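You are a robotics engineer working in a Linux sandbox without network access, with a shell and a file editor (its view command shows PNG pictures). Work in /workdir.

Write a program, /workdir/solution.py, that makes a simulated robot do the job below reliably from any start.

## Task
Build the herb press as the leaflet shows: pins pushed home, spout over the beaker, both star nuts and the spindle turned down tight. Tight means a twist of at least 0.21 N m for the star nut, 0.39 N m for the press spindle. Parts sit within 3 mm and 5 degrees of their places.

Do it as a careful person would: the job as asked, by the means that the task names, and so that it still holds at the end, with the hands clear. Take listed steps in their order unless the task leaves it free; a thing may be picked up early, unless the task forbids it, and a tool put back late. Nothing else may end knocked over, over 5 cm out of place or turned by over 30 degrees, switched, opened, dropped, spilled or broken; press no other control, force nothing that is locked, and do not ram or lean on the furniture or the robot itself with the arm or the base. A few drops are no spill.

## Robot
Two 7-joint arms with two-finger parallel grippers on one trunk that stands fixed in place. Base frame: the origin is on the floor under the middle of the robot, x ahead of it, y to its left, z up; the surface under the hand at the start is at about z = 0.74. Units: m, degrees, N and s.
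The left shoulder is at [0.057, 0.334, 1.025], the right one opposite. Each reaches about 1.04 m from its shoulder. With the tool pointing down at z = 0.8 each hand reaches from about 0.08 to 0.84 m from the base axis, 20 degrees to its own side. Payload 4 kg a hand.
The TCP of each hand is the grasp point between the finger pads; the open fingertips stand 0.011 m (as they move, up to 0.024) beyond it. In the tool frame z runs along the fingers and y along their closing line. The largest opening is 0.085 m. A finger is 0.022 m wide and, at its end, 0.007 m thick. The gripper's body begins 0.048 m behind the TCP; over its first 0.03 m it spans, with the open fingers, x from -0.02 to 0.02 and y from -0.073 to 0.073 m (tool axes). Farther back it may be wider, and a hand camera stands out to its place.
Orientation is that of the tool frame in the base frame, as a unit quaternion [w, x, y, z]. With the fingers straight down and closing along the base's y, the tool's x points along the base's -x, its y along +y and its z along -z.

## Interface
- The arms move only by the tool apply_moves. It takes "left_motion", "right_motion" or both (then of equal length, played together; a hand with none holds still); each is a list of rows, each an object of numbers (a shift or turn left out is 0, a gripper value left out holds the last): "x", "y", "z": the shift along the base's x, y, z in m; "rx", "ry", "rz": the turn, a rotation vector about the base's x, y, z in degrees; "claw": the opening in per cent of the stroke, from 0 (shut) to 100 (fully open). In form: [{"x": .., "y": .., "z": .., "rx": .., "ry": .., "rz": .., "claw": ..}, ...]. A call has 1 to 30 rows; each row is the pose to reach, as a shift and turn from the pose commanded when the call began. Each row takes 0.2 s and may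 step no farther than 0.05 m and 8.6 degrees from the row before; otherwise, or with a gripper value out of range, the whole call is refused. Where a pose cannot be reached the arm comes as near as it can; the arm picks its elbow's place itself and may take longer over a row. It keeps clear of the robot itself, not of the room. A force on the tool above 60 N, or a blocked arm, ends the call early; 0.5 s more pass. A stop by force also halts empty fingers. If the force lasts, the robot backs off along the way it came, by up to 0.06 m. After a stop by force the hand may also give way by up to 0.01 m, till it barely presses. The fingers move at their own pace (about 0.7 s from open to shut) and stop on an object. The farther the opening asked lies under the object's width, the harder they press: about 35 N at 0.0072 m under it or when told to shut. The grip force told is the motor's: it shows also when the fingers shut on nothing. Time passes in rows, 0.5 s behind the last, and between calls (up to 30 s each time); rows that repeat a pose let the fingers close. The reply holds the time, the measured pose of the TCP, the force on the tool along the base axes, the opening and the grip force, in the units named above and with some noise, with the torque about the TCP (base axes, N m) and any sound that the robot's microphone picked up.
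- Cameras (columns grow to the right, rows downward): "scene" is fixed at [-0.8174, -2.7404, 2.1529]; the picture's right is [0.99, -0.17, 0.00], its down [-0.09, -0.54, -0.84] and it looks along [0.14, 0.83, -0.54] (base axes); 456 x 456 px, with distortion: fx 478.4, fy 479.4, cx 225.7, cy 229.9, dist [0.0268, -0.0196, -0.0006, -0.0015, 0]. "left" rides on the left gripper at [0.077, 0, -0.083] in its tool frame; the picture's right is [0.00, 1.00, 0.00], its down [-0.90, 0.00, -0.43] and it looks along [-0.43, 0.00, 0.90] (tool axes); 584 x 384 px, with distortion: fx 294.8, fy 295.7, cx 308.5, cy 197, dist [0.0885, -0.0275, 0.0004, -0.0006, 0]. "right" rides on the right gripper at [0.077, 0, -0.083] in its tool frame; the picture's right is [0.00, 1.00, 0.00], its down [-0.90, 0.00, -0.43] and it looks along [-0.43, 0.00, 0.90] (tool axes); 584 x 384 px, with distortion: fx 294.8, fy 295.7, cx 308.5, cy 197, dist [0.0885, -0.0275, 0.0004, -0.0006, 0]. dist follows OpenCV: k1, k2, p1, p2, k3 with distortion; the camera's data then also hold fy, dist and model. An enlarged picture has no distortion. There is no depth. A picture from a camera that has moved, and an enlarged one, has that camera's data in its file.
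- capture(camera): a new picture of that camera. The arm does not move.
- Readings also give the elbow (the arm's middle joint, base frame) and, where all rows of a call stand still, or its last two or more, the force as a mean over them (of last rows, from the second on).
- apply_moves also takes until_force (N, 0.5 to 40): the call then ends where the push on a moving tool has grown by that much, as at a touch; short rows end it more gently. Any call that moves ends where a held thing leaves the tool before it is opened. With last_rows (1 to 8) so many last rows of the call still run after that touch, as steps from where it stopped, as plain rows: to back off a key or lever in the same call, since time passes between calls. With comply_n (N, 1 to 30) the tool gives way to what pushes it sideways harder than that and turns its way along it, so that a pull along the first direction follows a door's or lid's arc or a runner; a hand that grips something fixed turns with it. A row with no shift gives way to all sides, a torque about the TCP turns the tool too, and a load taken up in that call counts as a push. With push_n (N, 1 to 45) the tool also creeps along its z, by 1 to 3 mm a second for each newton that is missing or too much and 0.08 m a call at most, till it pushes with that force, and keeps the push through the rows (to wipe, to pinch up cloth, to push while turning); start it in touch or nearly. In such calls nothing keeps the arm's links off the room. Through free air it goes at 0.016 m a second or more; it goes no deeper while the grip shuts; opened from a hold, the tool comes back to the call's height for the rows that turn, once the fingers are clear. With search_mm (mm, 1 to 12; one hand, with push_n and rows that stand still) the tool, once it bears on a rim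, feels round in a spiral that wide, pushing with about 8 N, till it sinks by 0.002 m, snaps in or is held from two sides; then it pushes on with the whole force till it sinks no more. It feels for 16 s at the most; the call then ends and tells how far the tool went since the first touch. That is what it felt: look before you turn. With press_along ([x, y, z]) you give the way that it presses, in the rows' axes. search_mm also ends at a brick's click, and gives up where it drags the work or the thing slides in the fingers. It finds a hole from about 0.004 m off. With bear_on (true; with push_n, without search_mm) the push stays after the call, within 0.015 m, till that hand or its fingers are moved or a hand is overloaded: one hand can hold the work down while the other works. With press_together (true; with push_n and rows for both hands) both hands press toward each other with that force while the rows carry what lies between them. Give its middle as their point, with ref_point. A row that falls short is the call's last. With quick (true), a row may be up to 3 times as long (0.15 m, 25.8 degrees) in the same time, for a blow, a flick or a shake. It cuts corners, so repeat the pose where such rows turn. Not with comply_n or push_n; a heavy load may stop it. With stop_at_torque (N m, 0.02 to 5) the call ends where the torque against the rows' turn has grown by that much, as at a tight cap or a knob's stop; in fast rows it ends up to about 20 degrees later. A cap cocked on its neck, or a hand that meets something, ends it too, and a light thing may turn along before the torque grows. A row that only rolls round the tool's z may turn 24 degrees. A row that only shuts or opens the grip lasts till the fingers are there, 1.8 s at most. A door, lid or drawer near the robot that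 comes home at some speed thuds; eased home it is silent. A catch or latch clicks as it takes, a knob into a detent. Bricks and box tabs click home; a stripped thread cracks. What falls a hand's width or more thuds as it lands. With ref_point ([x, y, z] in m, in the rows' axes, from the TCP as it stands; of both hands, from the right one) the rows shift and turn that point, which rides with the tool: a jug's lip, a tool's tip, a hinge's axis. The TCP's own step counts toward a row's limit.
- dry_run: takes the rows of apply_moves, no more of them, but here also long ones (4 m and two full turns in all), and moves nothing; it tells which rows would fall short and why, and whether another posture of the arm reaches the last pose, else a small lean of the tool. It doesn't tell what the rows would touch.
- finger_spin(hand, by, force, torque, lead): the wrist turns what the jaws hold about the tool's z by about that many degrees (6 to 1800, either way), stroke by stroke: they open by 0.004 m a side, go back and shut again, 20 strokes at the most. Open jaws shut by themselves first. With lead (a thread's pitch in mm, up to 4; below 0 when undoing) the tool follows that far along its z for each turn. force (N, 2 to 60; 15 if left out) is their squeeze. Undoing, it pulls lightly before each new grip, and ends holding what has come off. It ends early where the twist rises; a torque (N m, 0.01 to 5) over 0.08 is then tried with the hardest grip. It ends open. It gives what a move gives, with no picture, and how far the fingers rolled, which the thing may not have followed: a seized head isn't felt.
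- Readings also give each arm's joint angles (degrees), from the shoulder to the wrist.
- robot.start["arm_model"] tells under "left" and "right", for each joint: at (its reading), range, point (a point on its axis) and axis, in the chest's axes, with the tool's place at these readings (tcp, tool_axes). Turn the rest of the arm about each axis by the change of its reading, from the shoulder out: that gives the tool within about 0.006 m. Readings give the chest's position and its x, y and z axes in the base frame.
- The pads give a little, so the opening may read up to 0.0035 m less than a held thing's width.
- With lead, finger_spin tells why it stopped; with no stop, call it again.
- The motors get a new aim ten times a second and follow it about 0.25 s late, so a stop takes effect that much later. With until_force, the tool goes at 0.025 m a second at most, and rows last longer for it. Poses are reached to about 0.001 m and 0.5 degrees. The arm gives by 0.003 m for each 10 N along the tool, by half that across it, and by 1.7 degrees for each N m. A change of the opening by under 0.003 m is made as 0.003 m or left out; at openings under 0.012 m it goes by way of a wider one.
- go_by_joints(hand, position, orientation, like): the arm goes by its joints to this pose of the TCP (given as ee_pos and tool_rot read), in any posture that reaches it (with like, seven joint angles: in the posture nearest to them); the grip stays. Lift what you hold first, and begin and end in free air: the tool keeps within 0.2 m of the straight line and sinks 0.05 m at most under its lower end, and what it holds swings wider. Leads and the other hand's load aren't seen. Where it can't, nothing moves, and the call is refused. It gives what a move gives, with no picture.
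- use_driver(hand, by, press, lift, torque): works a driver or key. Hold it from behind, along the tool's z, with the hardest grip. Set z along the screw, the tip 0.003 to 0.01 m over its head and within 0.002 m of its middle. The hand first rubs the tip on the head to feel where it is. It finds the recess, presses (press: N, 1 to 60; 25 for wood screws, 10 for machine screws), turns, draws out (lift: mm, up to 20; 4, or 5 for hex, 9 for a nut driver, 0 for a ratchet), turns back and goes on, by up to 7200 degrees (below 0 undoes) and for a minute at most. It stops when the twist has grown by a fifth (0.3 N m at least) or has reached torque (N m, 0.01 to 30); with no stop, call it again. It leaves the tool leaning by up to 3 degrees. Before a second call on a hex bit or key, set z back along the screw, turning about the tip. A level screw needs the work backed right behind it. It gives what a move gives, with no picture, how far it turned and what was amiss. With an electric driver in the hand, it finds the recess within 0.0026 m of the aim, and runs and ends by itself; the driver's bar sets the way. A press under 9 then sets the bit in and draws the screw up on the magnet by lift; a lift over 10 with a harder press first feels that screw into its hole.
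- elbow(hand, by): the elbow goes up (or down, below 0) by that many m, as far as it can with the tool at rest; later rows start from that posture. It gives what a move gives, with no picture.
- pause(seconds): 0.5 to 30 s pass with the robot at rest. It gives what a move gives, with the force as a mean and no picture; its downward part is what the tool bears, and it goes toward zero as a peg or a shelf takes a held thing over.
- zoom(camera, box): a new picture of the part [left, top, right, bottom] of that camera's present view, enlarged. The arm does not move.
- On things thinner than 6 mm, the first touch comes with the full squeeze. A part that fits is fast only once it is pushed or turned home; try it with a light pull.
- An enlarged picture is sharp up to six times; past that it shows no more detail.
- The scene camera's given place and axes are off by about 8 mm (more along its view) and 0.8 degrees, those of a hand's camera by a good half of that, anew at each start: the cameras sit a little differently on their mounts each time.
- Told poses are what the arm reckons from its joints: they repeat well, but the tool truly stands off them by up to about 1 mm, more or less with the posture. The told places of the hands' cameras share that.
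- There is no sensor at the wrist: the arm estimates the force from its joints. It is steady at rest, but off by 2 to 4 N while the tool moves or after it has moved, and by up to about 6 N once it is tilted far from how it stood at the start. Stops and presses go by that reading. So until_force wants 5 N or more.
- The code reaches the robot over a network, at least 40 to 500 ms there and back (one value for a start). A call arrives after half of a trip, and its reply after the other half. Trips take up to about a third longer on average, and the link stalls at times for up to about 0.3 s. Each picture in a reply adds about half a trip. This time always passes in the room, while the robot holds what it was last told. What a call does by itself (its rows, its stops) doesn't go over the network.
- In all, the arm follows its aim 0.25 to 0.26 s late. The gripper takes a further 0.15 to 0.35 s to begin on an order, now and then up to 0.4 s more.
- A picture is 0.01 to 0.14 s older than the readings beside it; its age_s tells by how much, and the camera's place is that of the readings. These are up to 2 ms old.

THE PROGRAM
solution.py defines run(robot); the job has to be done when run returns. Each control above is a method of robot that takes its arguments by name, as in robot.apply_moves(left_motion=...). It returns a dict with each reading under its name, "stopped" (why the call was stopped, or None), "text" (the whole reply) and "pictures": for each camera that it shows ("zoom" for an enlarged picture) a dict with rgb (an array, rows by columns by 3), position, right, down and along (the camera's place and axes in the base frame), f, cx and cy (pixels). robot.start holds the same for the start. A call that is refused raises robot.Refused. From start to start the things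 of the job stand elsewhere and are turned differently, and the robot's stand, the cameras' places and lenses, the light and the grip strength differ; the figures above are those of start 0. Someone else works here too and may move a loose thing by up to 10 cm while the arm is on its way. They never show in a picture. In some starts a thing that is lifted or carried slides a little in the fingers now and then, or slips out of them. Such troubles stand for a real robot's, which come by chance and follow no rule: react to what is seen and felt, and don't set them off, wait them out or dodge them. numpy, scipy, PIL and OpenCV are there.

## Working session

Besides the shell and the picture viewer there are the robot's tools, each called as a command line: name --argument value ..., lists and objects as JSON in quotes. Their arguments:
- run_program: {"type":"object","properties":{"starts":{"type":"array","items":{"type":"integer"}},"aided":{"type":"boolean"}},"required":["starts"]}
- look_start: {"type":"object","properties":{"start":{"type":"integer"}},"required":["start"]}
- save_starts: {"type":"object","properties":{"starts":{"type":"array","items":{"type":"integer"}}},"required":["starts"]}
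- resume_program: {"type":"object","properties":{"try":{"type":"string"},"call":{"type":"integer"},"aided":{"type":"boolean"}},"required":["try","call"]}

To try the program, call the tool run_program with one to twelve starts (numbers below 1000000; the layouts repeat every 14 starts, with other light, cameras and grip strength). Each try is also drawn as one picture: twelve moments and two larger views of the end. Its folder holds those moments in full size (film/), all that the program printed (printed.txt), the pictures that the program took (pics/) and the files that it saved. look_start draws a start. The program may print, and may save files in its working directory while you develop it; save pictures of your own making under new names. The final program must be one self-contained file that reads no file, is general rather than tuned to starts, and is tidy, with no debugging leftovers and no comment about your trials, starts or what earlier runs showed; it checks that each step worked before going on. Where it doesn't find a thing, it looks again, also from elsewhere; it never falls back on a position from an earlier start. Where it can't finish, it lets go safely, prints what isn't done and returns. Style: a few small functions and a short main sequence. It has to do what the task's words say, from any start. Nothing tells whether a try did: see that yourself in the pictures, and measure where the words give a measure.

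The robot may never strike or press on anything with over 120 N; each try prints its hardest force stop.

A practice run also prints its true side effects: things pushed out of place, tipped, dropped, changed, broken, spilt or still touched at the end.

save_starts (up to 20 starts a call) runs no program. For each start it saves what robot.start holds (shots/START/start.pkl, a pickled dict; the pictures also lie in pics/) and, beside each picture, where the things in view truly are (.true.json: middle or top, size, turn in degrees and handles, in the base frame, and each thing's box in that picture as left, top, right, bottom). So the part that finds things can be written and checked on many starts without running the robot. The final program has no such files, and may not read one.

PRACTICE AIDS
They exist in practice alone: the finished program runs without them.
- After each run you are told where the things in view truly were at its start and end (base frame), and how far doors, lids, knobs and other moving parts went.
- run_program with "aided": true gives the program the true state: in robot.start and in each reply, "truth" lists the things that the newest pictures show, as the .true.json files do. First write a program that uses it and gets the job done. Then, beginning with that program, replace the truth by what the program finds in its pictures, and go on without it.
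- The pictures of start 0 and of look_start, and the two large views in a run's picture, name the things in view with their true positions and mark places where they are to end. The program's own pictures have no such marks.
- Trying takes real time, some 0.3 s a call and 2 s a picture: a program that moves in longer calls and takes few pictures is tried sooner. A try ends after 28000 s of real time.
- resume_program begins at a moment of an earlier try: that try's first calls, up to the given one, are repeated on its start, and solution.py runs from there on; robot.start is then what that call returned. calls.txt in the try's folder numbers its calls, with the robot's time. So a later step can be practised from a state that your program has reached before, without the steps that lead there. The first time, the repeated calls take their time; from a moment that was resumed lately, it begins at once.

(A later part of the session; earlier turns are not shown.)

```bash
cd /workdir && cat build.sh 2>/dev/null; cat c154.py | head -40
```

```text
"""dev: the survey after the slip in 056_start154, from pics/"""
exec(open('/workdir/devlib.py').read())
import json,os
def raw(n,run='056_start154'):
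    j=json.load(open(f'/workdir/runs/{run}/pics/{n:03d}_zoom.json')); j['rgb']=np.array(Image.open(f'/workdir/runs/{run}/pics/{n:03d}_zoom.png').convert('RGB'))
    pose=frame(j['position'],turn_of(np.c_[j['right'],j['down'],j['along']])); st=ld('/workdir/runs/055_start147/p000.pkl')['mount']; tool=pose@inverse(st)
    return Picture(j,NS(pose=tool,mount=st),[Thing('hand',tool,gripper(85)[:10])])
def data():
    if not os.path.exists('/workdir/c154.pkl'):
        N=sorted(int(f.split('/')[-1].split('_')[0]) for f in glob.glob('/workdir/runs/056_start154/pics/*zoom.png')); i=N.index(623)
        F=[raw(n) for n in N[:20]]; P=[raw(n) for n in N[i:i+12]]; S=Scene(); print(S.find_press(F[:12]))
        for k in (0,1):
            V=F[12+4*k:16+4*k]+F[6*k:6*k+6]
            for reach in (.012,.004,.002): s=S.fit_press(V,[Play(V,(5,5,5,.7,.7,.7))],reach=reach)[S.base]
            M=inverse(V[0].tool)@V[0].pose; print(s)
            for p in P[6*k:6*k+6]: p.pose=p.tool@M
        S.search(F[:12]); pickle.dump(([(dict(rgb=p.rgb,f=p.f,cx=p.centre[0],cy=p.centre[1]),p.tool,p.pose) for p in F[:12]+P],[(t.kind,t.pose) for t in S.things]),open('/workdir/c154.pkl','wb'))
    A,L=ld('/workdir/c154.pkl'); A=[Picture(j,NS(pose=t,mount=inverse(t)@p),[Thing('hand',t,gripper(85)[:10])]) for j,t,p in A]
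    S=Scene(); S.base.pose=L[0][1]; S.things+=[Thing(k,p) for k,p in L[1:]]; S.first_pictures=A[:12]; S.first_things=[Thing(k,p) for k,p in L]
    for st in STEPS[:8]:
        t=[t for t in S.of_kind(st.kind) if t not in S.seats][0]; t.pose=S.seat(st); S.built.append(t); S.seats[t]=inverse(S.base.pose)@t.pose
    S.handled=S.of_kind('crossbar')[0]; return S,A[12:]
if __name__=='__main__':
    S,P=data(); print(S.handled.centre); S.find_press(P); t0=time.time(); S.search(P); b=S.of_kind('crossbar')[0]; print(b.centre,tilt_of(b.pose),yaw_of(b.pose),time.time()-t0)
    pickle.dump(b.pose,open('/workdir/c154bar.pkl','wb'))
    sheet([hitview(p,b,S.without(b),.11,300) for p in P if p.shows(p.project(b.centre))],'v/a.png',4)
```

```bash
cd /workdir && sed -n 330,354p solution.py; sed -n 510,668p solution.py
```

```text
          "spindle": Drive(2, 79, 13, 50, 50, 38, 60, 180, 207, 27, 0.5, 0.8)}


def lies_of(kind):
    return LIES.get(kind, [STANDING])


def fingertip(opening):
    """How far the fingertips stand beyond the TCP at this opening, both in mm."""
    return np.sqrt(57.1 ** 2 - (opening / 2 - 5.7) ** 2) - 33.1


@lru_cache(None)
def gripper(opening):
    """The solids of a hand in the tool frame, the eight of the fingers first."""
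    half, tip = opening / 2, fingertip(opening)
    paired = [(-11, 11, half, half + 7, tip - 37.5, tip), (-11, 11, half + 7, half + 13, tip - 37.5, tip - 6),
              (-19.5, 19.5, half - 2, half + 19, tip - 60, tip - 38), (-14, 14, half + 19, half + 33, tip - 60, tip - 45),
              (-19.5, 19.5, half - 2, 52 + half / 2, -50, tip - 58), (-20, 20, 0, 62 + half / 4, -90, -47)]
    spans = [(x0, x1, s * y0, s * y1, z0, z1) for x0, x1, y0, y1, z0, z1 in paired for s in SIDES]
    spans += [(64, 97, -15, 15, -116, -84), (37, 70, -15, 15, -125, -95), (-54, -30, -18, 18, -120, -83),
              (34, 79, -47, 47, -166, -134)]
    boxes = [Solid(np.abs(np.diff(span)[::2]), np.reshape(span, (3, 2)).mean(axis=1)) for span in spans]
    return boxes + [Solid((78, 270), (0, 0, -225))]

UPPER_ARM, FOREARM, HAND = 0.421, 0.3144, 0.3095


class Failed(Exception):
    """Something did not work; the message says what."""


def between(start, goal, step, turn=8):
    """States on the straight way to the goal, no more than a step and a turn apart."""
    way = goal - start
    count = max(1, np.linalg.norm(way[:3]) / step, (np.linalg.norm(way[3:5]) + abs(way[5])) / turn)
    return list(np.linspace(start, goal, int(np.ceil(count)) + 1)[1:])


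class Arm:
    """An arm with its hand and camera. Its state is the pose commanded, its pose the one measured."""

    def __init__(self, robot, name, side):
        self.robot, self.name, self.side = robot, name, side
        self.shoulder, self.middle = np.array([0.06, 0.33 * side, 1.025]), 0.0
        self.camera = camera = robot.start["pictures"][name]
        self.load = self.grasp = self.empty = self.origin = None
        self.tried = []
        self.note(robot.start)
        self.state = tool_state(self.pose, side * (180 - self.joints[4] - self.joints[6]))
        lens = np.c_[camera["right"], camera["down"], camera["along"]]
        self.mount = inverse(self.pose) @ frame(camera["position"], turn_of(lens))

    def note(self, reply):
        w, x, y, z = reply[self.name + "_tool_rot"]
        self.pose = frame(reply[self.name + "_ee_pos"], Rotation.from_quat([x, y, z, w]).as_rotvec(degrees=True))
        self.opening, self.joints = reply[self.name + "_gripper_width"] * 1000, reply[self.name + "_joint angles"]
        self.force, self.moment = np.array(reply[self.name + "_force"]), np.array(reply[self.name + "_moment"])
        self.hand = Thing("hand", self.pose, gripper(round(self.opening)))
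        if self.load:
            self.load.pose = self.pose @ inverse(self.grasp)

    def posture(self, poses):
        """For tool poses: the seven joint angles with the elbow up and a little out, and the place of the elbow."""
        reach = poses[..., :3, 3] - HAND * poses[..., :3, 2] - self.shoulder
        length, outward = np.linalg.norm(reach, axis=-1, keepdims=True), unit(np.cross(UP, reach))
        along = np.clip((length ** 2 + UPPER_ARM ** 2 - FOREARM ** 2) / (2 * length), -UPPER_ARM, UPPER_ARM)
        swing = np.radians(np.interp(length, (0.3, 0.5), (45, 25)))
        aside = np.cos(swing) * np.cross(unit(reach), outward) + np.sin(swing) * self.side * outward
        elbow = along * unit(reach) + np.sqrt(UPPER_ARM ** 2 - along ** 2) * aside
        links = unit(np.array([0 * reach + UP, elbow, reach - elbow, poses[..., :3, 2]]))
        hinges = np.array([0 * reach + [0, 1, 0], *unit(np.cross(links[:-1], links[1:])), -poses[..., :3, 1]])
        joints = np.zeros((7, *reach.shape[:-1]))
        joints[::2] = self.side * np.arctan2(dot(np.cross(hinges[:-1], hinges[1:]), links), dot(hinges[:-1], hinges[1:]))
        joints[1::2] = np.arccos(np.clip(dot(links[:-1], links[1:]), -1, 1))
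        joints[0] *= -1
        return np.degrees(joints), self.shoulder + elbow

    def strain(self, poses, slack=0):
        """How hard tool poses are for the arm; infinite where they are out of reach."""
        (_, _, _, fold, twist, bend, roll), elbow = self.posture(poses)
        across = self.side * (self.middle - poses[..., 1, 3] + 0.15 * poses[..., 1, 2])
        excess = np.array([(fold - 110) / 34, (70 - fold) / 47, (np.abs(twist) - 60) / 55,
                           (40 - bend) / 22, (bend - 90) / 18, (np.abs(roll) - 110) / 55,
                           (across - 0.05) / 0.1, (np.abs(elbow[..., 1]) - 0.54) / 0.06])
        squares = np.maximum(excess, 0) ** 2
        return np.where(excess.max(axis=0) < 1 + slack, (2 * squares + 6 * squares ** 4).sum(axis=0), np.inf)

    def state_for(self, pose):
        """The state of a pose, with the yaw that the wrist rolls to."""
        joints = self.posture(pose)[0]
        return tool_state(pose, bearing_of(pose[:3, 3] - self.shoulder) + self.side * (170 - joints[4] - joints[6]))

    def rows(self, states, **more):
        start = tool_pose(self.state)
        changes = [np.r_[s[:3] - self.state[:3], turn_of(tool_pose(s) @ inverse(start))] for s in states]
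        return {self.name + "_motion": [dict(zip(("x", "y", "z", "rx", "ry", "rz"), c.tolist()), **more) for c in changes]}

    def go(self, *goals, step=0.04, turn=8, opening=None, **options):
        """Move straight through these states. Returns why the move was stopped, if it was."""
        states = [s for a, b in zip((self.state, *goals), goals) for s in between(a, b, step, turn)]
        claw = {} if opening is None else {"claw": float(np.clip(opening / 0.852, 0, 100))}
        for first in range(0, len(states), 20):
            batch = states[first:first + 20]
            reply = self.robot.apply_moves(**self.rows(batch, **claw), **options)
            self.note(reply)
            self.state = tool_state(self.pose, (self.state[5] + batch[-1][5]) / 2)
            if self.load and self.opening < self.empty:
                kind, self.load = self.load.kind, None
                raise Failed(f"the {kind} has slipped out of the fingers")
            if "out of reach" in reply["text"]:
                raise Failed(f"the {self.name} arm does not reach")
            if reply["stopped"]:
                return reply["stopped"]
            if "push_n" not in options:
                self.state = batch[-1] + (self.state - batch[-1]) / 4
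        return None

    def travel(self, *goals, **options):
        """Move through free air."""
        stopped = self.go(*goals, **options)
        if stopped and "left the tool" in stopped and not self.load:
            stopped = self.go(goals[-1], **options)
        if stopped:
            raise Failed(f"the {self.name} arm was stopped: {stopped}")

    def feel(self, pose, step=0.002, force=7):
        """Move slowly to a pose near by. Returns whether something was touched on the way."""
        return bool(self.go(tool_state(pose, self.state[5]), step=step, turn=4, until_force=force))

    def press(self, way, force, **options):
        self.go(*[self.state] * 8, push_n=force, press_along=way.tolist(), **options)

    def grip(self, opening):
        self.go(*[self.state] * 4, opening=opening)

    def hold(self, part, squeeze):
        self.load, self.origin, self.grasp = part, part.pose, inverse(part.pose) @ self.pose
        self.empty = min(squeeze + 3, (squeeze + self.opening) / 2)

    def settle_elbow(self, most=360):
        """Bring the arm back to its posture with the tool where it is, unless a joint would have to go too far."""
        joints = self.posture(self.pose)[0]
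        x, y, z, w = Rotation.from_matrix(tool_pose(self.state)[:3, :3]).as_quat().tolist()
        if 16 < np.abs(joints - self.joints).max() < most:
            with suppress(self.robot.Refused):
                self.note(self.robot.go_by_joints(hand=self.name, position=self.state[:3].tolist(),
                                                  orientation=[w, x, y, z], like=joints.tolist()))
                self.state = self.state_for(self.pose)

    def cruise(self, goal, opening=None):
        """Move through open air in stages, between which the elbow is kept in its place."""
        for state in between(self.state, goal, 0.1, 55):
            self.travel(state, step=0.03, opening=opening)
            self.settle_elbow(60)

    def look(self, point=None, span=None, screens=()):
        """A picture that spans so many metres round the point, or the whole view."""
        self.note(self.robot.pause(seconds=0.5))
        size = np.array(self.camera["rgb"].shape[1::-1])
        low, high = np.zeros(2), size
        if point is not None:
            x, y, depth = apply(inverse(self.pose @ self.mount), point)
            scale = self.camera["f"] / max(depth, 0.02)
            half = size / 2 * np.clip(span * scale / size[1], 1 / 6, 1)
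            middle = np.clip([self.camera["cx"] + x * scale, self.camera["cy"] + y * scale], half, size - half)
            low, high = middle - half, middle + half
        reply = self.robot.zoom(camera=self.name, box=[round(v) for v in (*low, *high)])
        return Picture(reply["pictures"]["zoom"], self, [Thing("fingers", self.pose, self.hand.solids[:10]), *screens])

    def facing(self, point, distance, roll, lean, bearing=None, aside=15):
        """The state from which the camera sees the point that many degrees off the tool's axis."""
        own = bearing_of(point - self.shoulder)
        bearing = np.radians(own if bearing is None else bearing)
        state = np.r_[0, 0, 0, lean * np.sin(bearing), -lean * np.cos(bearing), own + self.side * roll]
        sight = self.mount[:3, 3] + distance * frame(turn=(0, -aside, 0))[:3, 2]
        return np.r_[point - apply(tool_pose(state), sight), state[3:]]


# Shares of an outline that a picture bears out, and the reach of a narrow fit.
FAINT, SEEN, LIKELY, SURE, PLAIN, NARROW = 0.33, 0.42, 0.6, 0.7, 0.8, 0.0015
PERCHES = range(20, 190, 10)
Match = namedtuple("Match", "share thing tipped")
```

```bash
cd /workdir && sed -n 920,1358p solution.py; sed -n 1450,1480p solution.py
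```

```text
BACK_OFF, LIFT, HOVER, GAP = 70, 45, 12, 12
NO_LOAD, SKEWS = np.zeros((0, 3)), (0, 5, -5, 10, -10, 15, -15)
PULLS = ((0, 0), (0.06, 0), (0.12, 0), (0.2, 0), (0, 0.08), (0.06, 0.15), (-0.08, 0))


@lru_cache(None)
def hand_skin(opening):
    """Points on the fingers, and on the rest of the hand."""
    solids = gripper(round(min(opening, 85)))
    return np.vstack([s.skin(0.005) for s in solids[:8]]), np.vstack([s.skin(0.009) for s in solids[8:]])


def room(pose, opening, things, load=NO_LOAD):
    """How far a hand at this pose, with its load, stays from the things; its body wants 3 mm more."""
    fingers, body = (apply(pose, points) for points in hand_skin(opening))
    tips = np.vstack([fingers, apply(pose, load)])
    if min(tips[:, 2].min(), body[:, 2].min() - 0.003) < TABLE + 0.0012:
        return -1
    low, high = np.minimum(tips.min(axis=0), body.min(axis=0)) - 0.02, np.maximum(tips.max(axis=0), body.max(axis=0)) + 0.02
    near = [t for t in things if np.linalg.norm(t.centre - np.clip(t.centre, low, high)) < t.radius]
    return min([0.017] + [min(t.distance(tips), t.distance(body) - 0.003) for t in near])


@lru_cache(None)
def grasps(kind, skews):
    """The ways to hold a part: each grip with the tool's pose on the part, and a cost for holding it less deep."""
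    ways = [(grip, yawed(bearing) @ posed(grip.point, (0, lean, 0)) @ frame(turn=(grip.skew + skew, 0, 0)) @ yawed(flip)
             @ DOWN @ along_z(grip.depth - less - fingertip(grip.width)), grip.cost + 0.2 * less + abs(skew))
            for grip in GRIPS[kind] for bearing, flip, less, skew in product(grip.bearings, (0, 180), (0, 2, 4), skews)
            for lean in sorted({s * lean for s in SIDES for lean in grip.leans}) if less < grip.depth]
    grips, poses, costs = zip(*ways)
    return grips, np.array(poses), np.array(costs)


def effort(arm, poses, grasp_poses, raised):
    """The cost of each grasp on a part at each pose, if the hand must also get away from there, with and without it."""
    at = poses[:, None] @ grasp_poses
    tilt, costs = 180 - tilt_of(at), np.full(at.shape[:2], np.inf)
    i, j = np.nonzero(tilt < 67)
    strains = [arm.strain(p) for p in (at[i, j], raised[i] @ grasp_poses[j], at[i, j] @ along_z(-BACK_OFF))]
    costs[i, j] = np.max(strains, axis=0) + (tilt[i, j] / 20) ** 2
    return costs


def repeats(arm, poses):
    """How often the arm has already tried to grip at about each of these tool poses."""
    return sum((np.abs(poses - tried) * [1, 1, 1, 15]).max(axis=(1, 2)) < 0.35 for tried in arm.tried)


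def choose(arms, part, targets, entry, things, skews=(0,)):
    """The easiest way to take the part and bring it to one of the target poses, or None."""
    grips, poses, costs = grasps(part.kind, skews)
    targets, others, known = np.reshape(targets, (-1, 4, 4)), [t for t in things if t is not part], {}

    def crowding(pose, grasp, width, lifted):
        key = (np.round(pose @ grasp, 3) + 0.0).tobytes(), width
        if key not in known:
            around = [*others, Thing(part.kind, pose)]
            checks = [(pose @ grasp @ along_z(-back), width + GAP, around) for back in (0, BACK_OFF, 20, 45)]
            least = np.inf
            for check in checks + [(pose @ grasp, width, others), (lifted @ grasp, width, others)]:
                least = min(least, room(*check)) if least > 0.001 else 0
            known[key] = 8 * max(0, 1 - least / 0.01) ** 2 if least > 0.001 else np.inf
        return known[key]

    def feasible():
        """Plans without a collision at either end, the cheapest first."""
        waiting = []
        for index in np.argsort(totals, axis=None)[:np.isfinite(totals).sum()]:
            a, t, g = np.unravel_index(index, totals.shape)
            while waiting and waiting[0].cost <= totals[a, t, g]:
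                yield waiting.pop(0)
            total = totals[a, t, g] + crowding(part.pose, poses[g], grips[g].width, lifted)
            if total < np.inf:
                total += crowding(targets[t], poses[g], grips[g].width, entries[t])
            if total < np.inf:
                insort(waiting, Plan(total, arms[a], part, grips[g], poses[g], targets[t]), key=lambda plan: plan.cost)
        yield from waiting

    def has_route(plan):
        ends = [plan.arm.state_for(pose @ plan.grasp) for pose in (lifted, plan.target @ along_z(entry))]
        load = apply(inverse(part.pose @ plan.grasp), part.skin())
        return route(plan.arm, *ends, [plan.grip.width], others, load) is not None

    lifted, entries = along_z(LIFT) @ part.pose, targets @ along_z(entry)
    totals = np.array([costs + effort(arm, part.pose[None], poses, lifted[None]) + effort(arm, targets, poses, entries)
                       + 4 * repeats(arm, part.pose @ poses) for arm in arms])
    return next(filter(has_route, islice(feasible(), 25)), None)


def route(arm, start, goal, openings, things, load):
    """Two states by way of which the hand gets to the goal clear of the things, even if its load sags, or None.
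    Between these two the fingers go from the first opening to the last."""
    known = {}

    def free(a, b, margin, widths):
        key = a.tobytes(), b.tobytes()
        if key not in known:
            poses = [tool_pose(state) for state in between(a, b, np.clip(2 * margin, 0.006, 0.015))]
            known[key] = (np.isfinite(arm.strain(np.array(poses), 0.06)).all()
                          and all(room(p, w, things, load) > margin for p in poses[::4] + poses for w in set(widths)))
        return known[key]

    def margin_at(state, width):
        gap = room(tool_pose(state), width, things, load)
        return min(gap - min(0.3 * abs(gap) + 0.0005, 0.0025), 0.015), [width]

    def via(state, height, pull):
        return np.r_[state[0] - pull[0], state[1] + arm.side * pull[1], max(state[2], height), state[3:]]

    leaving, arriving = margin_at(start, openings[0]), margin_at(goal, openings[-1])
    heights = np.arange(max(0 if len(load) else 0.92, min(start[2], goal[2])), 1.15, 0.03)
    ways = [np.array([start, via(start, height, out), via(goal, height, back), goal])
            for height, out, back in product(heights, PULLS, PULLS)]
    ways.sort(key=lambda way: np.linalg.norm(np.diff(way[:, :3], axis=0), axis=1).sum())
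    sag = np.r_[0.02 * UP, 0, 0, 0] * bool(len(load))
    return next((way[1:3] for way in ways if free(*way[2:], *arriving) and free(*way[:2], *leaving)
                 and free(*way[1:3], 0.015, openings) and free(*way[1:3] - sag, 0.004, openings)), None)


def free_spots(part, lie, things):
    """Poses beside the first of the things, the base, at which the part has room all round if it lies this way."""
    shape, others = Thing(part.kind, lie), [thing for thing in things if thing is not part]
    skin, to_origin = shape.skin(0.012), frame(shape.centre * [-1, -1, 0])
    moves = [yawed(yaw, things[0].place + [x, y, 0]) @ to_origin
             for x, y, yaw in product(np.arange(-0.19, 0.1, 0.05), np.arange(-0.48, 0.5, 0.06), range(0, 360, 30))]
    spots = [move @ lie for move in moves if all(t.distance(apply(move, skin), 0.03) > 0.025 for t in others)]
    return np.reshape(spots, (-1, 4, 4))


def choose_detour(arm, part, targets, entry, now, later):
    """A plan that lays the part down where it can be taken well when things stand as they will later, or None."""
    (_, poses, costs), others = grasps(part.kind, (0,)), [thing for thing in later if thing is not part]
    twins = np.array([yawed(spin) for spin in range(0, 360, SYMMETRY.get(part.kind, 60))])
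    first = costs + effort(arm, part.pose @ twins, poses, along_z(LIFT) @ part.pose @ twins).min(axis=0)
    last = costs + effort(arm, targets, poses, targets @ along_z(entry)).min(axis=0)
    for lie in lies_of(part.kind)[:2]:
        spots = free_spots(part, lie, now + later)
        there = effort(arm, spots, poses, along_z(LIFT) @ spots)
        totals = np.minimum((first + there).min(axis=1), 50) + (there + last).min(axis=1)
        best = spots[np.argsort(totals)[:30]]
        good = (spot for spot in best if choose([arm], Thing(part.kind, spot), targets, entry, others))
        if plan := choose([arm], part, [spot @ twins for spot in islice(good, 8)], 0, now, SKEWS):
            return plan
    return None


def choose_clearing(arm, part, things):
    """A plan that lays the part, the same way up, in the open where the hand has the most ways to take it, or None."""
    spots = free_spots(part, frame(-lowest(part) * UP) @ part.pose, things)
    ways = np.isfinite(effort(arm, spots, grasps(part.kind, (0,))[1], along_z(LIFT) @ spots)).sum(axis=1)
    return choose([arm], part, spots[np.argsort(-ways)[:40]], 0, things, SKEWS)


def cheapest(plans):
    return min(filter(None, plans), key=lambda plan: plan.cost, default=None)


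class Job:
    """The two arms at work: one takes and fits a part while the other watches the press from the side."""

    def __init__(self, robot):
        self.arms, self.scene = [Arm(robot, "left", 1), Arm(robot, "right", -1)], Scene()
        self.troubles, self.calibrated = (Failed, robot.Refused, ValueError, IndexError), False

    def other(self, arm):
        return self.arms[arm is self.arms[0]]

    def approach(self, arm, goal, opening=None):
        """Take the hand, with what it holds, by a free way to where it can go straight to the goal."""
        things = [*self.scene.without(arm.load), self.other(arm).hand]
        load = apply(inverse(arm.pose), arm.load.skin()) if arm.load else NO_LOAD
        way = route(arm, arm.state, goal, [round(arm.opening), opening or round(arm.opening)], things, load)
        if way is None:
            raise Failed(f"there is no free way for the {arm.name} hand")
        arm.travel(way[0], step=0.012)
        arm.cruise(way[1], opening)

    def bring(self, arm, goal, opening):
        self.approach(arm, goal, opening)
        if arm.feel(tool_pose(goal), 0.005, 15):
            raise Failed(f"the {arm.name} hand met something on its way")

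    def carry(self, arm, pose):
        """Bring the load to a pose; the way is planned anew when it has slid in the fingers or touched something."""
        for _ in range(4):
            self.approach(arm, arm.state_for(pose @ arm.grasp))
            if not (self.follow(arm) or arm.feel(pose @ arm.grasp, 0.005, 12)):
                return
        raise Failed(f"the {arm.load.kind} cannot be brought to its place")

    def park(self, arm):
        """Bring the hand to the side of the press, out of the other's way and with the press in view."""
        point = self.scene.base.place + 0.11 * UP
        goal = arm.facing(point, 0.47, 290 - arm.side * bearing_of(point - arm.shoulder), 25, -70 * arm.side, 35)
        if np.abs(goal - arm.state)[:3].max() > 0.015:
            self.bring(arm, goal, 85)
            arm.settle_elbow()

    def retire(self, arm):
        """Bring the hand high up on its own side; if no way is known, it first goes straight up as far as it can."""
        home = np.array([0.45, 0.42 * arm.side, 1.1, 0, 0, 180 * arm.side])
        try:
            self.bring(arm, home, 85)
        except Failed:
            with suppress(Failed):
                arm.travel(np.r_[arm.state[:2], 1.1, arm.state[3:]], step=0.012)
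            arm.cruise(home, 85)
        arm.settle_elbow()

    def survey(self, shift):
        """Go over the table with both cameras and find the base. Returns the pictures."""
        pictures = []
        for arm in sorted(self.arms, key=lambda arm: arm.side * arm.state[1], reverse=True):
            self.retire(arm)
        for arm in self.arms:
            for x, y in ((0.38, 0.22), (0.47, 0.07), (0.68, 0.1), (0.68, 0.42), (0.38, 0.48), (0.47, 0.36)):
                arm.cruise(np.array([x - shift, arm.side * (y + shift), 1.1, 0, -25, 180 * arm.side]))
                pictures.append(arm.look(screens=[self.other(arm).hand]))
        if self.scene.find_press(pictures) < SEEN / 2:
            raise Failed("the base is not seen")
        for arm in self.arms:
            arm.middle = self.scene.base.place[1]
        return pictures

    def calibrate(self, pictures):
        """Learn how the cameras sit on the hands, from views of the base with the hands turned this way and that."""
        point = self.scene.base.place + [-0.03, 0, 0.02]
        for arm in self.arms:
            home, views = arm.state, []
            for roll, lean in ((70, 25), (180, 35), (180, 15), (280, 25)):
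                arm.cruise(arm.facing(point, 0.36, roll, lean))
                views.append(arm.look(point, 0.28, [self.other(arm).hand]))
            arm.cruise(home)
            views += [picture for picture in pictures if picture.arm is arm]
            for reach in (0.012, 0.004, 0.002):
                share = self.scene.fit_press(views, [Play(views, (5, 5, 5, 0.7, 0.7, 0.7))], reach=reach)[self.scene.base]
            if share < SEEN:
                raise Failed("the base is not seen")
            arm.mount = inverse(views[0].tool) @ views[0].pose
        self.calibrated = True

    def look_closer(self, part, pictures):
        """Enlarged pictures of a part, from the two viewpoints among those of these pictures that show the most of it."""
        views, others = [], self.scene.without(part)
        for picture in sorted(pictures, key=lambda picture: len(Outline(part, picture, others).points))[-2:]:
            arm, home = picture.arm, picture.arm.state
            arm.cruise(tool_state(picture.tool, home[5]))
            views.append(arm.look(part.centre, 0.12, [self.other(arm).hand]))
            arm.cruise(home)
        return views

    def take_stock(self, shift):
        """Find out afresh where everything is, from viewpoints shifted by so much."""
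        pictures = self.survey(shift)
        if not self.calibrated:
            self.calibrate(pictures)
        for arm in self.arms:
            arm.settle_elbow()
        self.scene.search(pictures)
        for part in self.scene.without(*self.scene.seats):
            if part.kind == "crossbar":
                self.scene.tell_ends(part, pictures)
            elif part.kind in TELLS and tilt_of(part.pose) > 45:
                self.scene.tell_ends(part, self.look_closer(part, pictures))

    def confirm(self, arm, part):
        """Look at a loose part and bring its pose up to date."""
        picture = arm.look(part.centre, min(np.ptp(part.skin(), axis=0).max() + 0.06, 0.2), [self.other(arm).hand])
        if self.scene.locate(part, [picture]) < FAINT:
            raise Failed(f"the {part.kind} is not where it was")

    def follow(self, arm):
        """Look how the load sits in the fingers. Returns whether it has slid."""
        part, watcher = arm.load, self.other(arm)
        own, side = arm.look(screens=[watcher.hand]), watcher.look(part.centre, 2 * part.radius + 0.08, [arm.hand])
        before = part.skin()
        self.scene.track(part, arm.hand, own, side)
        arm.grasp = inverse(part.pose) @ arm.pose
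        return np.linalg.norm(part.skin() - before, axis=1).mean() > 0.004

    def observe(self, arm, part, spread, axes=None):
        """Look at the part and the press with both cameras; the part may be off by the spread."""
        point, watcher = part.place + 0.01 * UP, self.other(arm)
        own, side = arm.look(point, 0.17, [watcher.hand]), watcher.look(point, 0.2, [arm.hand])
        plays = [Play([part], spread, axes), Play([side], (1, 1, 1, 0.15, 0.15, 0.15)),
                 Play([own, part] if arm.load else [own], (0.6, 0.6, 0.6, 0.12, 0.12, 0.12), arm.pose)]
        shares = self.scene.fit_press([own, side], plays, [part] * (part not in self.scene.seats), 0.004)
        if arm.load and shares[part] < LIKELY and self.follow(arm):
            return self.observe(arm, part, spread, axes)
        if min(shares[part], max(shares[thing] for thing in self.scene.seats)) < SEEN:
            raise Failed(f"the {part.kind} or the press is not where it should be")
        error = own.tool @ arm.mount @ inverse(own.pose)
        for thing in shares:
            thing.pose = error @ thing.pose
        if arm.load:
            arm.grasp = inverse(part.pose) @ arm.pose

    def take(self, plan, way=UP, lift=LIFT / 1000):
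        """Grip the part and draw it out by so much, also if it slides in the fingers."""
        arm, part, grip = plan.arm, plan.part, plan.grip
        arm.tried.append(part.pose @ plan.grasp)
        self.scene.handled = part
        self.park(self.other(arm))
        self.bring(arm, arm.state_for(part.pose @ plan.grasp @ along_z(-BACK_OFF)), grip.width + GAP)
        for back in (30, 0):
            self.confirm(arm, part)
            if arm.feel(part.pose @ plan.grasp @ along_z(-back), 0.004, 10):
                raise Failed(f"the hand met something on its way to the {part.kind}")
        arm.grip(grip.squeeze)
        if not -3.5 < arm.opening - grip.width < 4.5:
            raise Failed(f"the fingers missed the {part.kind}")
        self.confirm(arm, part)
        arm.hold(part, grip.squeeze)
        level = (part.skin() @ way).min() + lift
        for _ in range(4):
            stuck = arm.feel(frame((level - (part.skin() @ way).min()) * way) @ arm.pose, 0.005, 15)
            if not (self.follow(arm) or stuck):
                return
        raise Failed(f"the {part.kind} does not come free")

    def let_go(self, arm):
        arm.load = None
        arm.grip(arm.opening + GAP)
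        arm.feel(arm.pose @ along_z(-20), 0.005, 12)
        arm.travel(tool_state(arm.pose @ along_z(20 - BACK_OFF), arm.state[5]), step=0.01)

    def lay_down(self, arm, target):
        self.carry(arm, along_z(LIFT) @ target)
        arm.feel(along_z(-4) @ target @ arm.grasp)
        if arm.load.place[2] > target[2, 3] + 0.02:
            arm.press(-UP, 8, search_mm=3)
        self.let_go(arm)

    def align(self, arm, step, spin, height):
        """Bring the load to this height in front of its seat, by sight. Returns the seat."""
        for _ in range(4):
            self.observe(arm, arm.load, (3, 0.3, 3, 0.5, 5, 0.5), arm.pose)
            target = self.scene.seat(step) @ spin
            miss = inverse(target @ along_z(height)) @ arm.load.pose
            arm.feel(target @ along_z(height) @ arm.grasp, 0.004, 12)
            if np.linalg.norm(miss[:3, 3] * [1, 1, 0.3]) < 0.0015 and tilt_of(miss) < 1.2:
                break
        return target

    def insert(self, arm, step, target):
        """Feel the load into its seat. Returns whether it got there."""
        def height():
            return apply(inverse(target), arm.load.place)[2] * 1000

        doubt = max(3, step.entry / 5)
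        arm.feel(target @ along_z(-doubt - 1) @ arm.grasp)
        if height() > (35 if step.kind == "pin" else doubt):
            arm.press(-target[:3, 2], 8, search_mm=3)
        before = 36
        while step.kind == "pin" and height() < before - 1:
            before = height()
            arm.press(-target[:3, 2], 16)
        return abs(height()) < doubt

    def detour(self, part, step, now, later):
        return cheapest(choose_detour(arm, part, *self.scene.task(step), now, later) for arm in self.arms)

    def relocate(self, plan):
        self.take(plan)
        self.lay_down(plan.arm, plan.target)
        plan.part.pose = plan.target
        self.confirm(plan.arm, plan.part)
        self.retire(plan.arm)

    def prepare(self):
        """Go through the steps in thought, and move now what would be hard to get at once the press has risen."""
        later = list(self.scene.things)
        if missing := NEEDED - Counter(thing.kind for thing in later):
            raise Failed("not seen: " + ", ".join(missing))
        for step in STEPS:
            parts = [part for part in self.scene.of_kind(step.kind) if part in later]
            plan = cheapest(choose(self.arms, part, *self.scene.task(step), later) for part in parts)
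            if not plan and step.kind not in SLOTS:
                early, late = (self.detour(parts[0], step, now, later) for now in (self.scene.things, later))
                if early and (not late or early.cost < late.cost - 1):
                    self.relocate(early)
            later[later.index(plan.part if plan else parts[0])] = Thing(step.kind, self.scene.seat(step))

    def plan(self, step):
        """The best way to bring a part for this step to its seat; a part that lies badly is laid down anew first."""
        things = self.scene.things
        parts = [part for part in self.scene.of_kind(step.kind) if part not in self.scene.seats]
        if not parts:
            raise Failed(f"no loose {step.kind} is seen")
        for moves in range(3):
            if plan := cheapest(choose(self.arms, part, *self.scene.task(step), things) for part in parts):
                return plan
            if moves < 2 and (plan := cheapest(self.detour(part, step, things, things) for part in parts)):
                self.relocate(plan)
            elif moves < 1 and (plan := cheapest(choose_clearing(*pair, things) for pair in product(self.arms, parts))):
                self.relocate(plan)
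            else:
                break
        self.scene.handled = parts[-1]
        raise Failed(f"no hand can take the {step.kind} as it lies")

    def mount(self, step):
        """Take the part for a step, put it into its seat and see that it sits there."""
        plan = self.plan(step)
        arm, part, spin = plan.arm, plan.part, inverse(self.scene.seat(step)) @ plan.target
        off = apply(inverse(plan.target), part.place)
        if np.hypot(*off[:2]) < 0.012 and -0.02 < off[2] < step.entry / 1000:
            self.take(plan, plan.target[:3, 2], step.entry / 1000 - off[2])
        else:
            self.take(plan)
        self.carry(arm, plan.target @ along_z(step.entry + HOVER))
        for height in step.entry + HOVER + np.array([0, 8, -6, 4]):
            target = self.align(arm, step, spin, height)
            if self.insert(arm, step, target):
                break
            arm.feel(target @ along_z(step.entry + HOVER) @ arm.grasp, 0.004, 15)
        else:
            raise Failed(f"the {step.kind} does not go into its seat")
        self.let_go(arm)
        self.observe(arm, part, (2, 2, 2, 2, 2, 5))
        miss = inverse(self.scene.seat(step)) @ part.pose
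        if np.linalg.norm(miss[:3, 3]) > 0.003 or tilt_of(miss) > 5:
            raise Failed(f"the {step.kind} does not sit in its seat")
        self.scene.seats[part] = inverse(self.scene.base.pose) @ part.pose
        self.scene.built.append(part)

    def clear(self):
        """After trouble: put back what a hand holds, open the fingers and draw the hands back."""
        for arm in self.arms:
            with suppress(*self.troubles):
                if arm.load:
                    self.lay_down(arm, arm.origin)
            with suppress(*self.troubles):
                if arm.load:
                    arm.feel(frame((TABLE - lowest(arm.load)) * UP) @ arm.pose, 0.004)
                if arm.load or room(arm.pose, round(arm.opening), self.scene.things) < 0.01:
                    self.let_go(arm)

    if not tight or part.place[2] > floor + 0.002:
        raise Failed(f"the {part.kind} is not turned down tight")


def persist(job, action, *arguments):
    """Try an action; after trouble, clear the hands, look over the table again and try anew. Returns whether it worked."""
    for attempt, shift in enumerate((0, 0, 0.02, -0.02, 0.04, 0, -0.04)):
        try:
            if attempt or not job.calibrated:
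                job.take_stock(shift)
            action(job, *arguments)
            return True
        except job.troubles as trouble:
            print(f"Trouble: {trouble}.")
            job.clear()
    return False


def run(robot):
    job = Job(robot)
    persist(job, Job.prepare)
    for number, step in enumerate(STEPS):
        if not (persist(job, Job.mount, step) and (not step.thread or persist(job, tighten, step))):
            print("Not done:", ", ".join(left.kind for left in STEPS[number:]))
            break
    else:
        print("The press is built; the nuts and the spindle are tight.")
    for arm in job.arms:
        with suppress(*job.troubles):
            job.park(arm)
```

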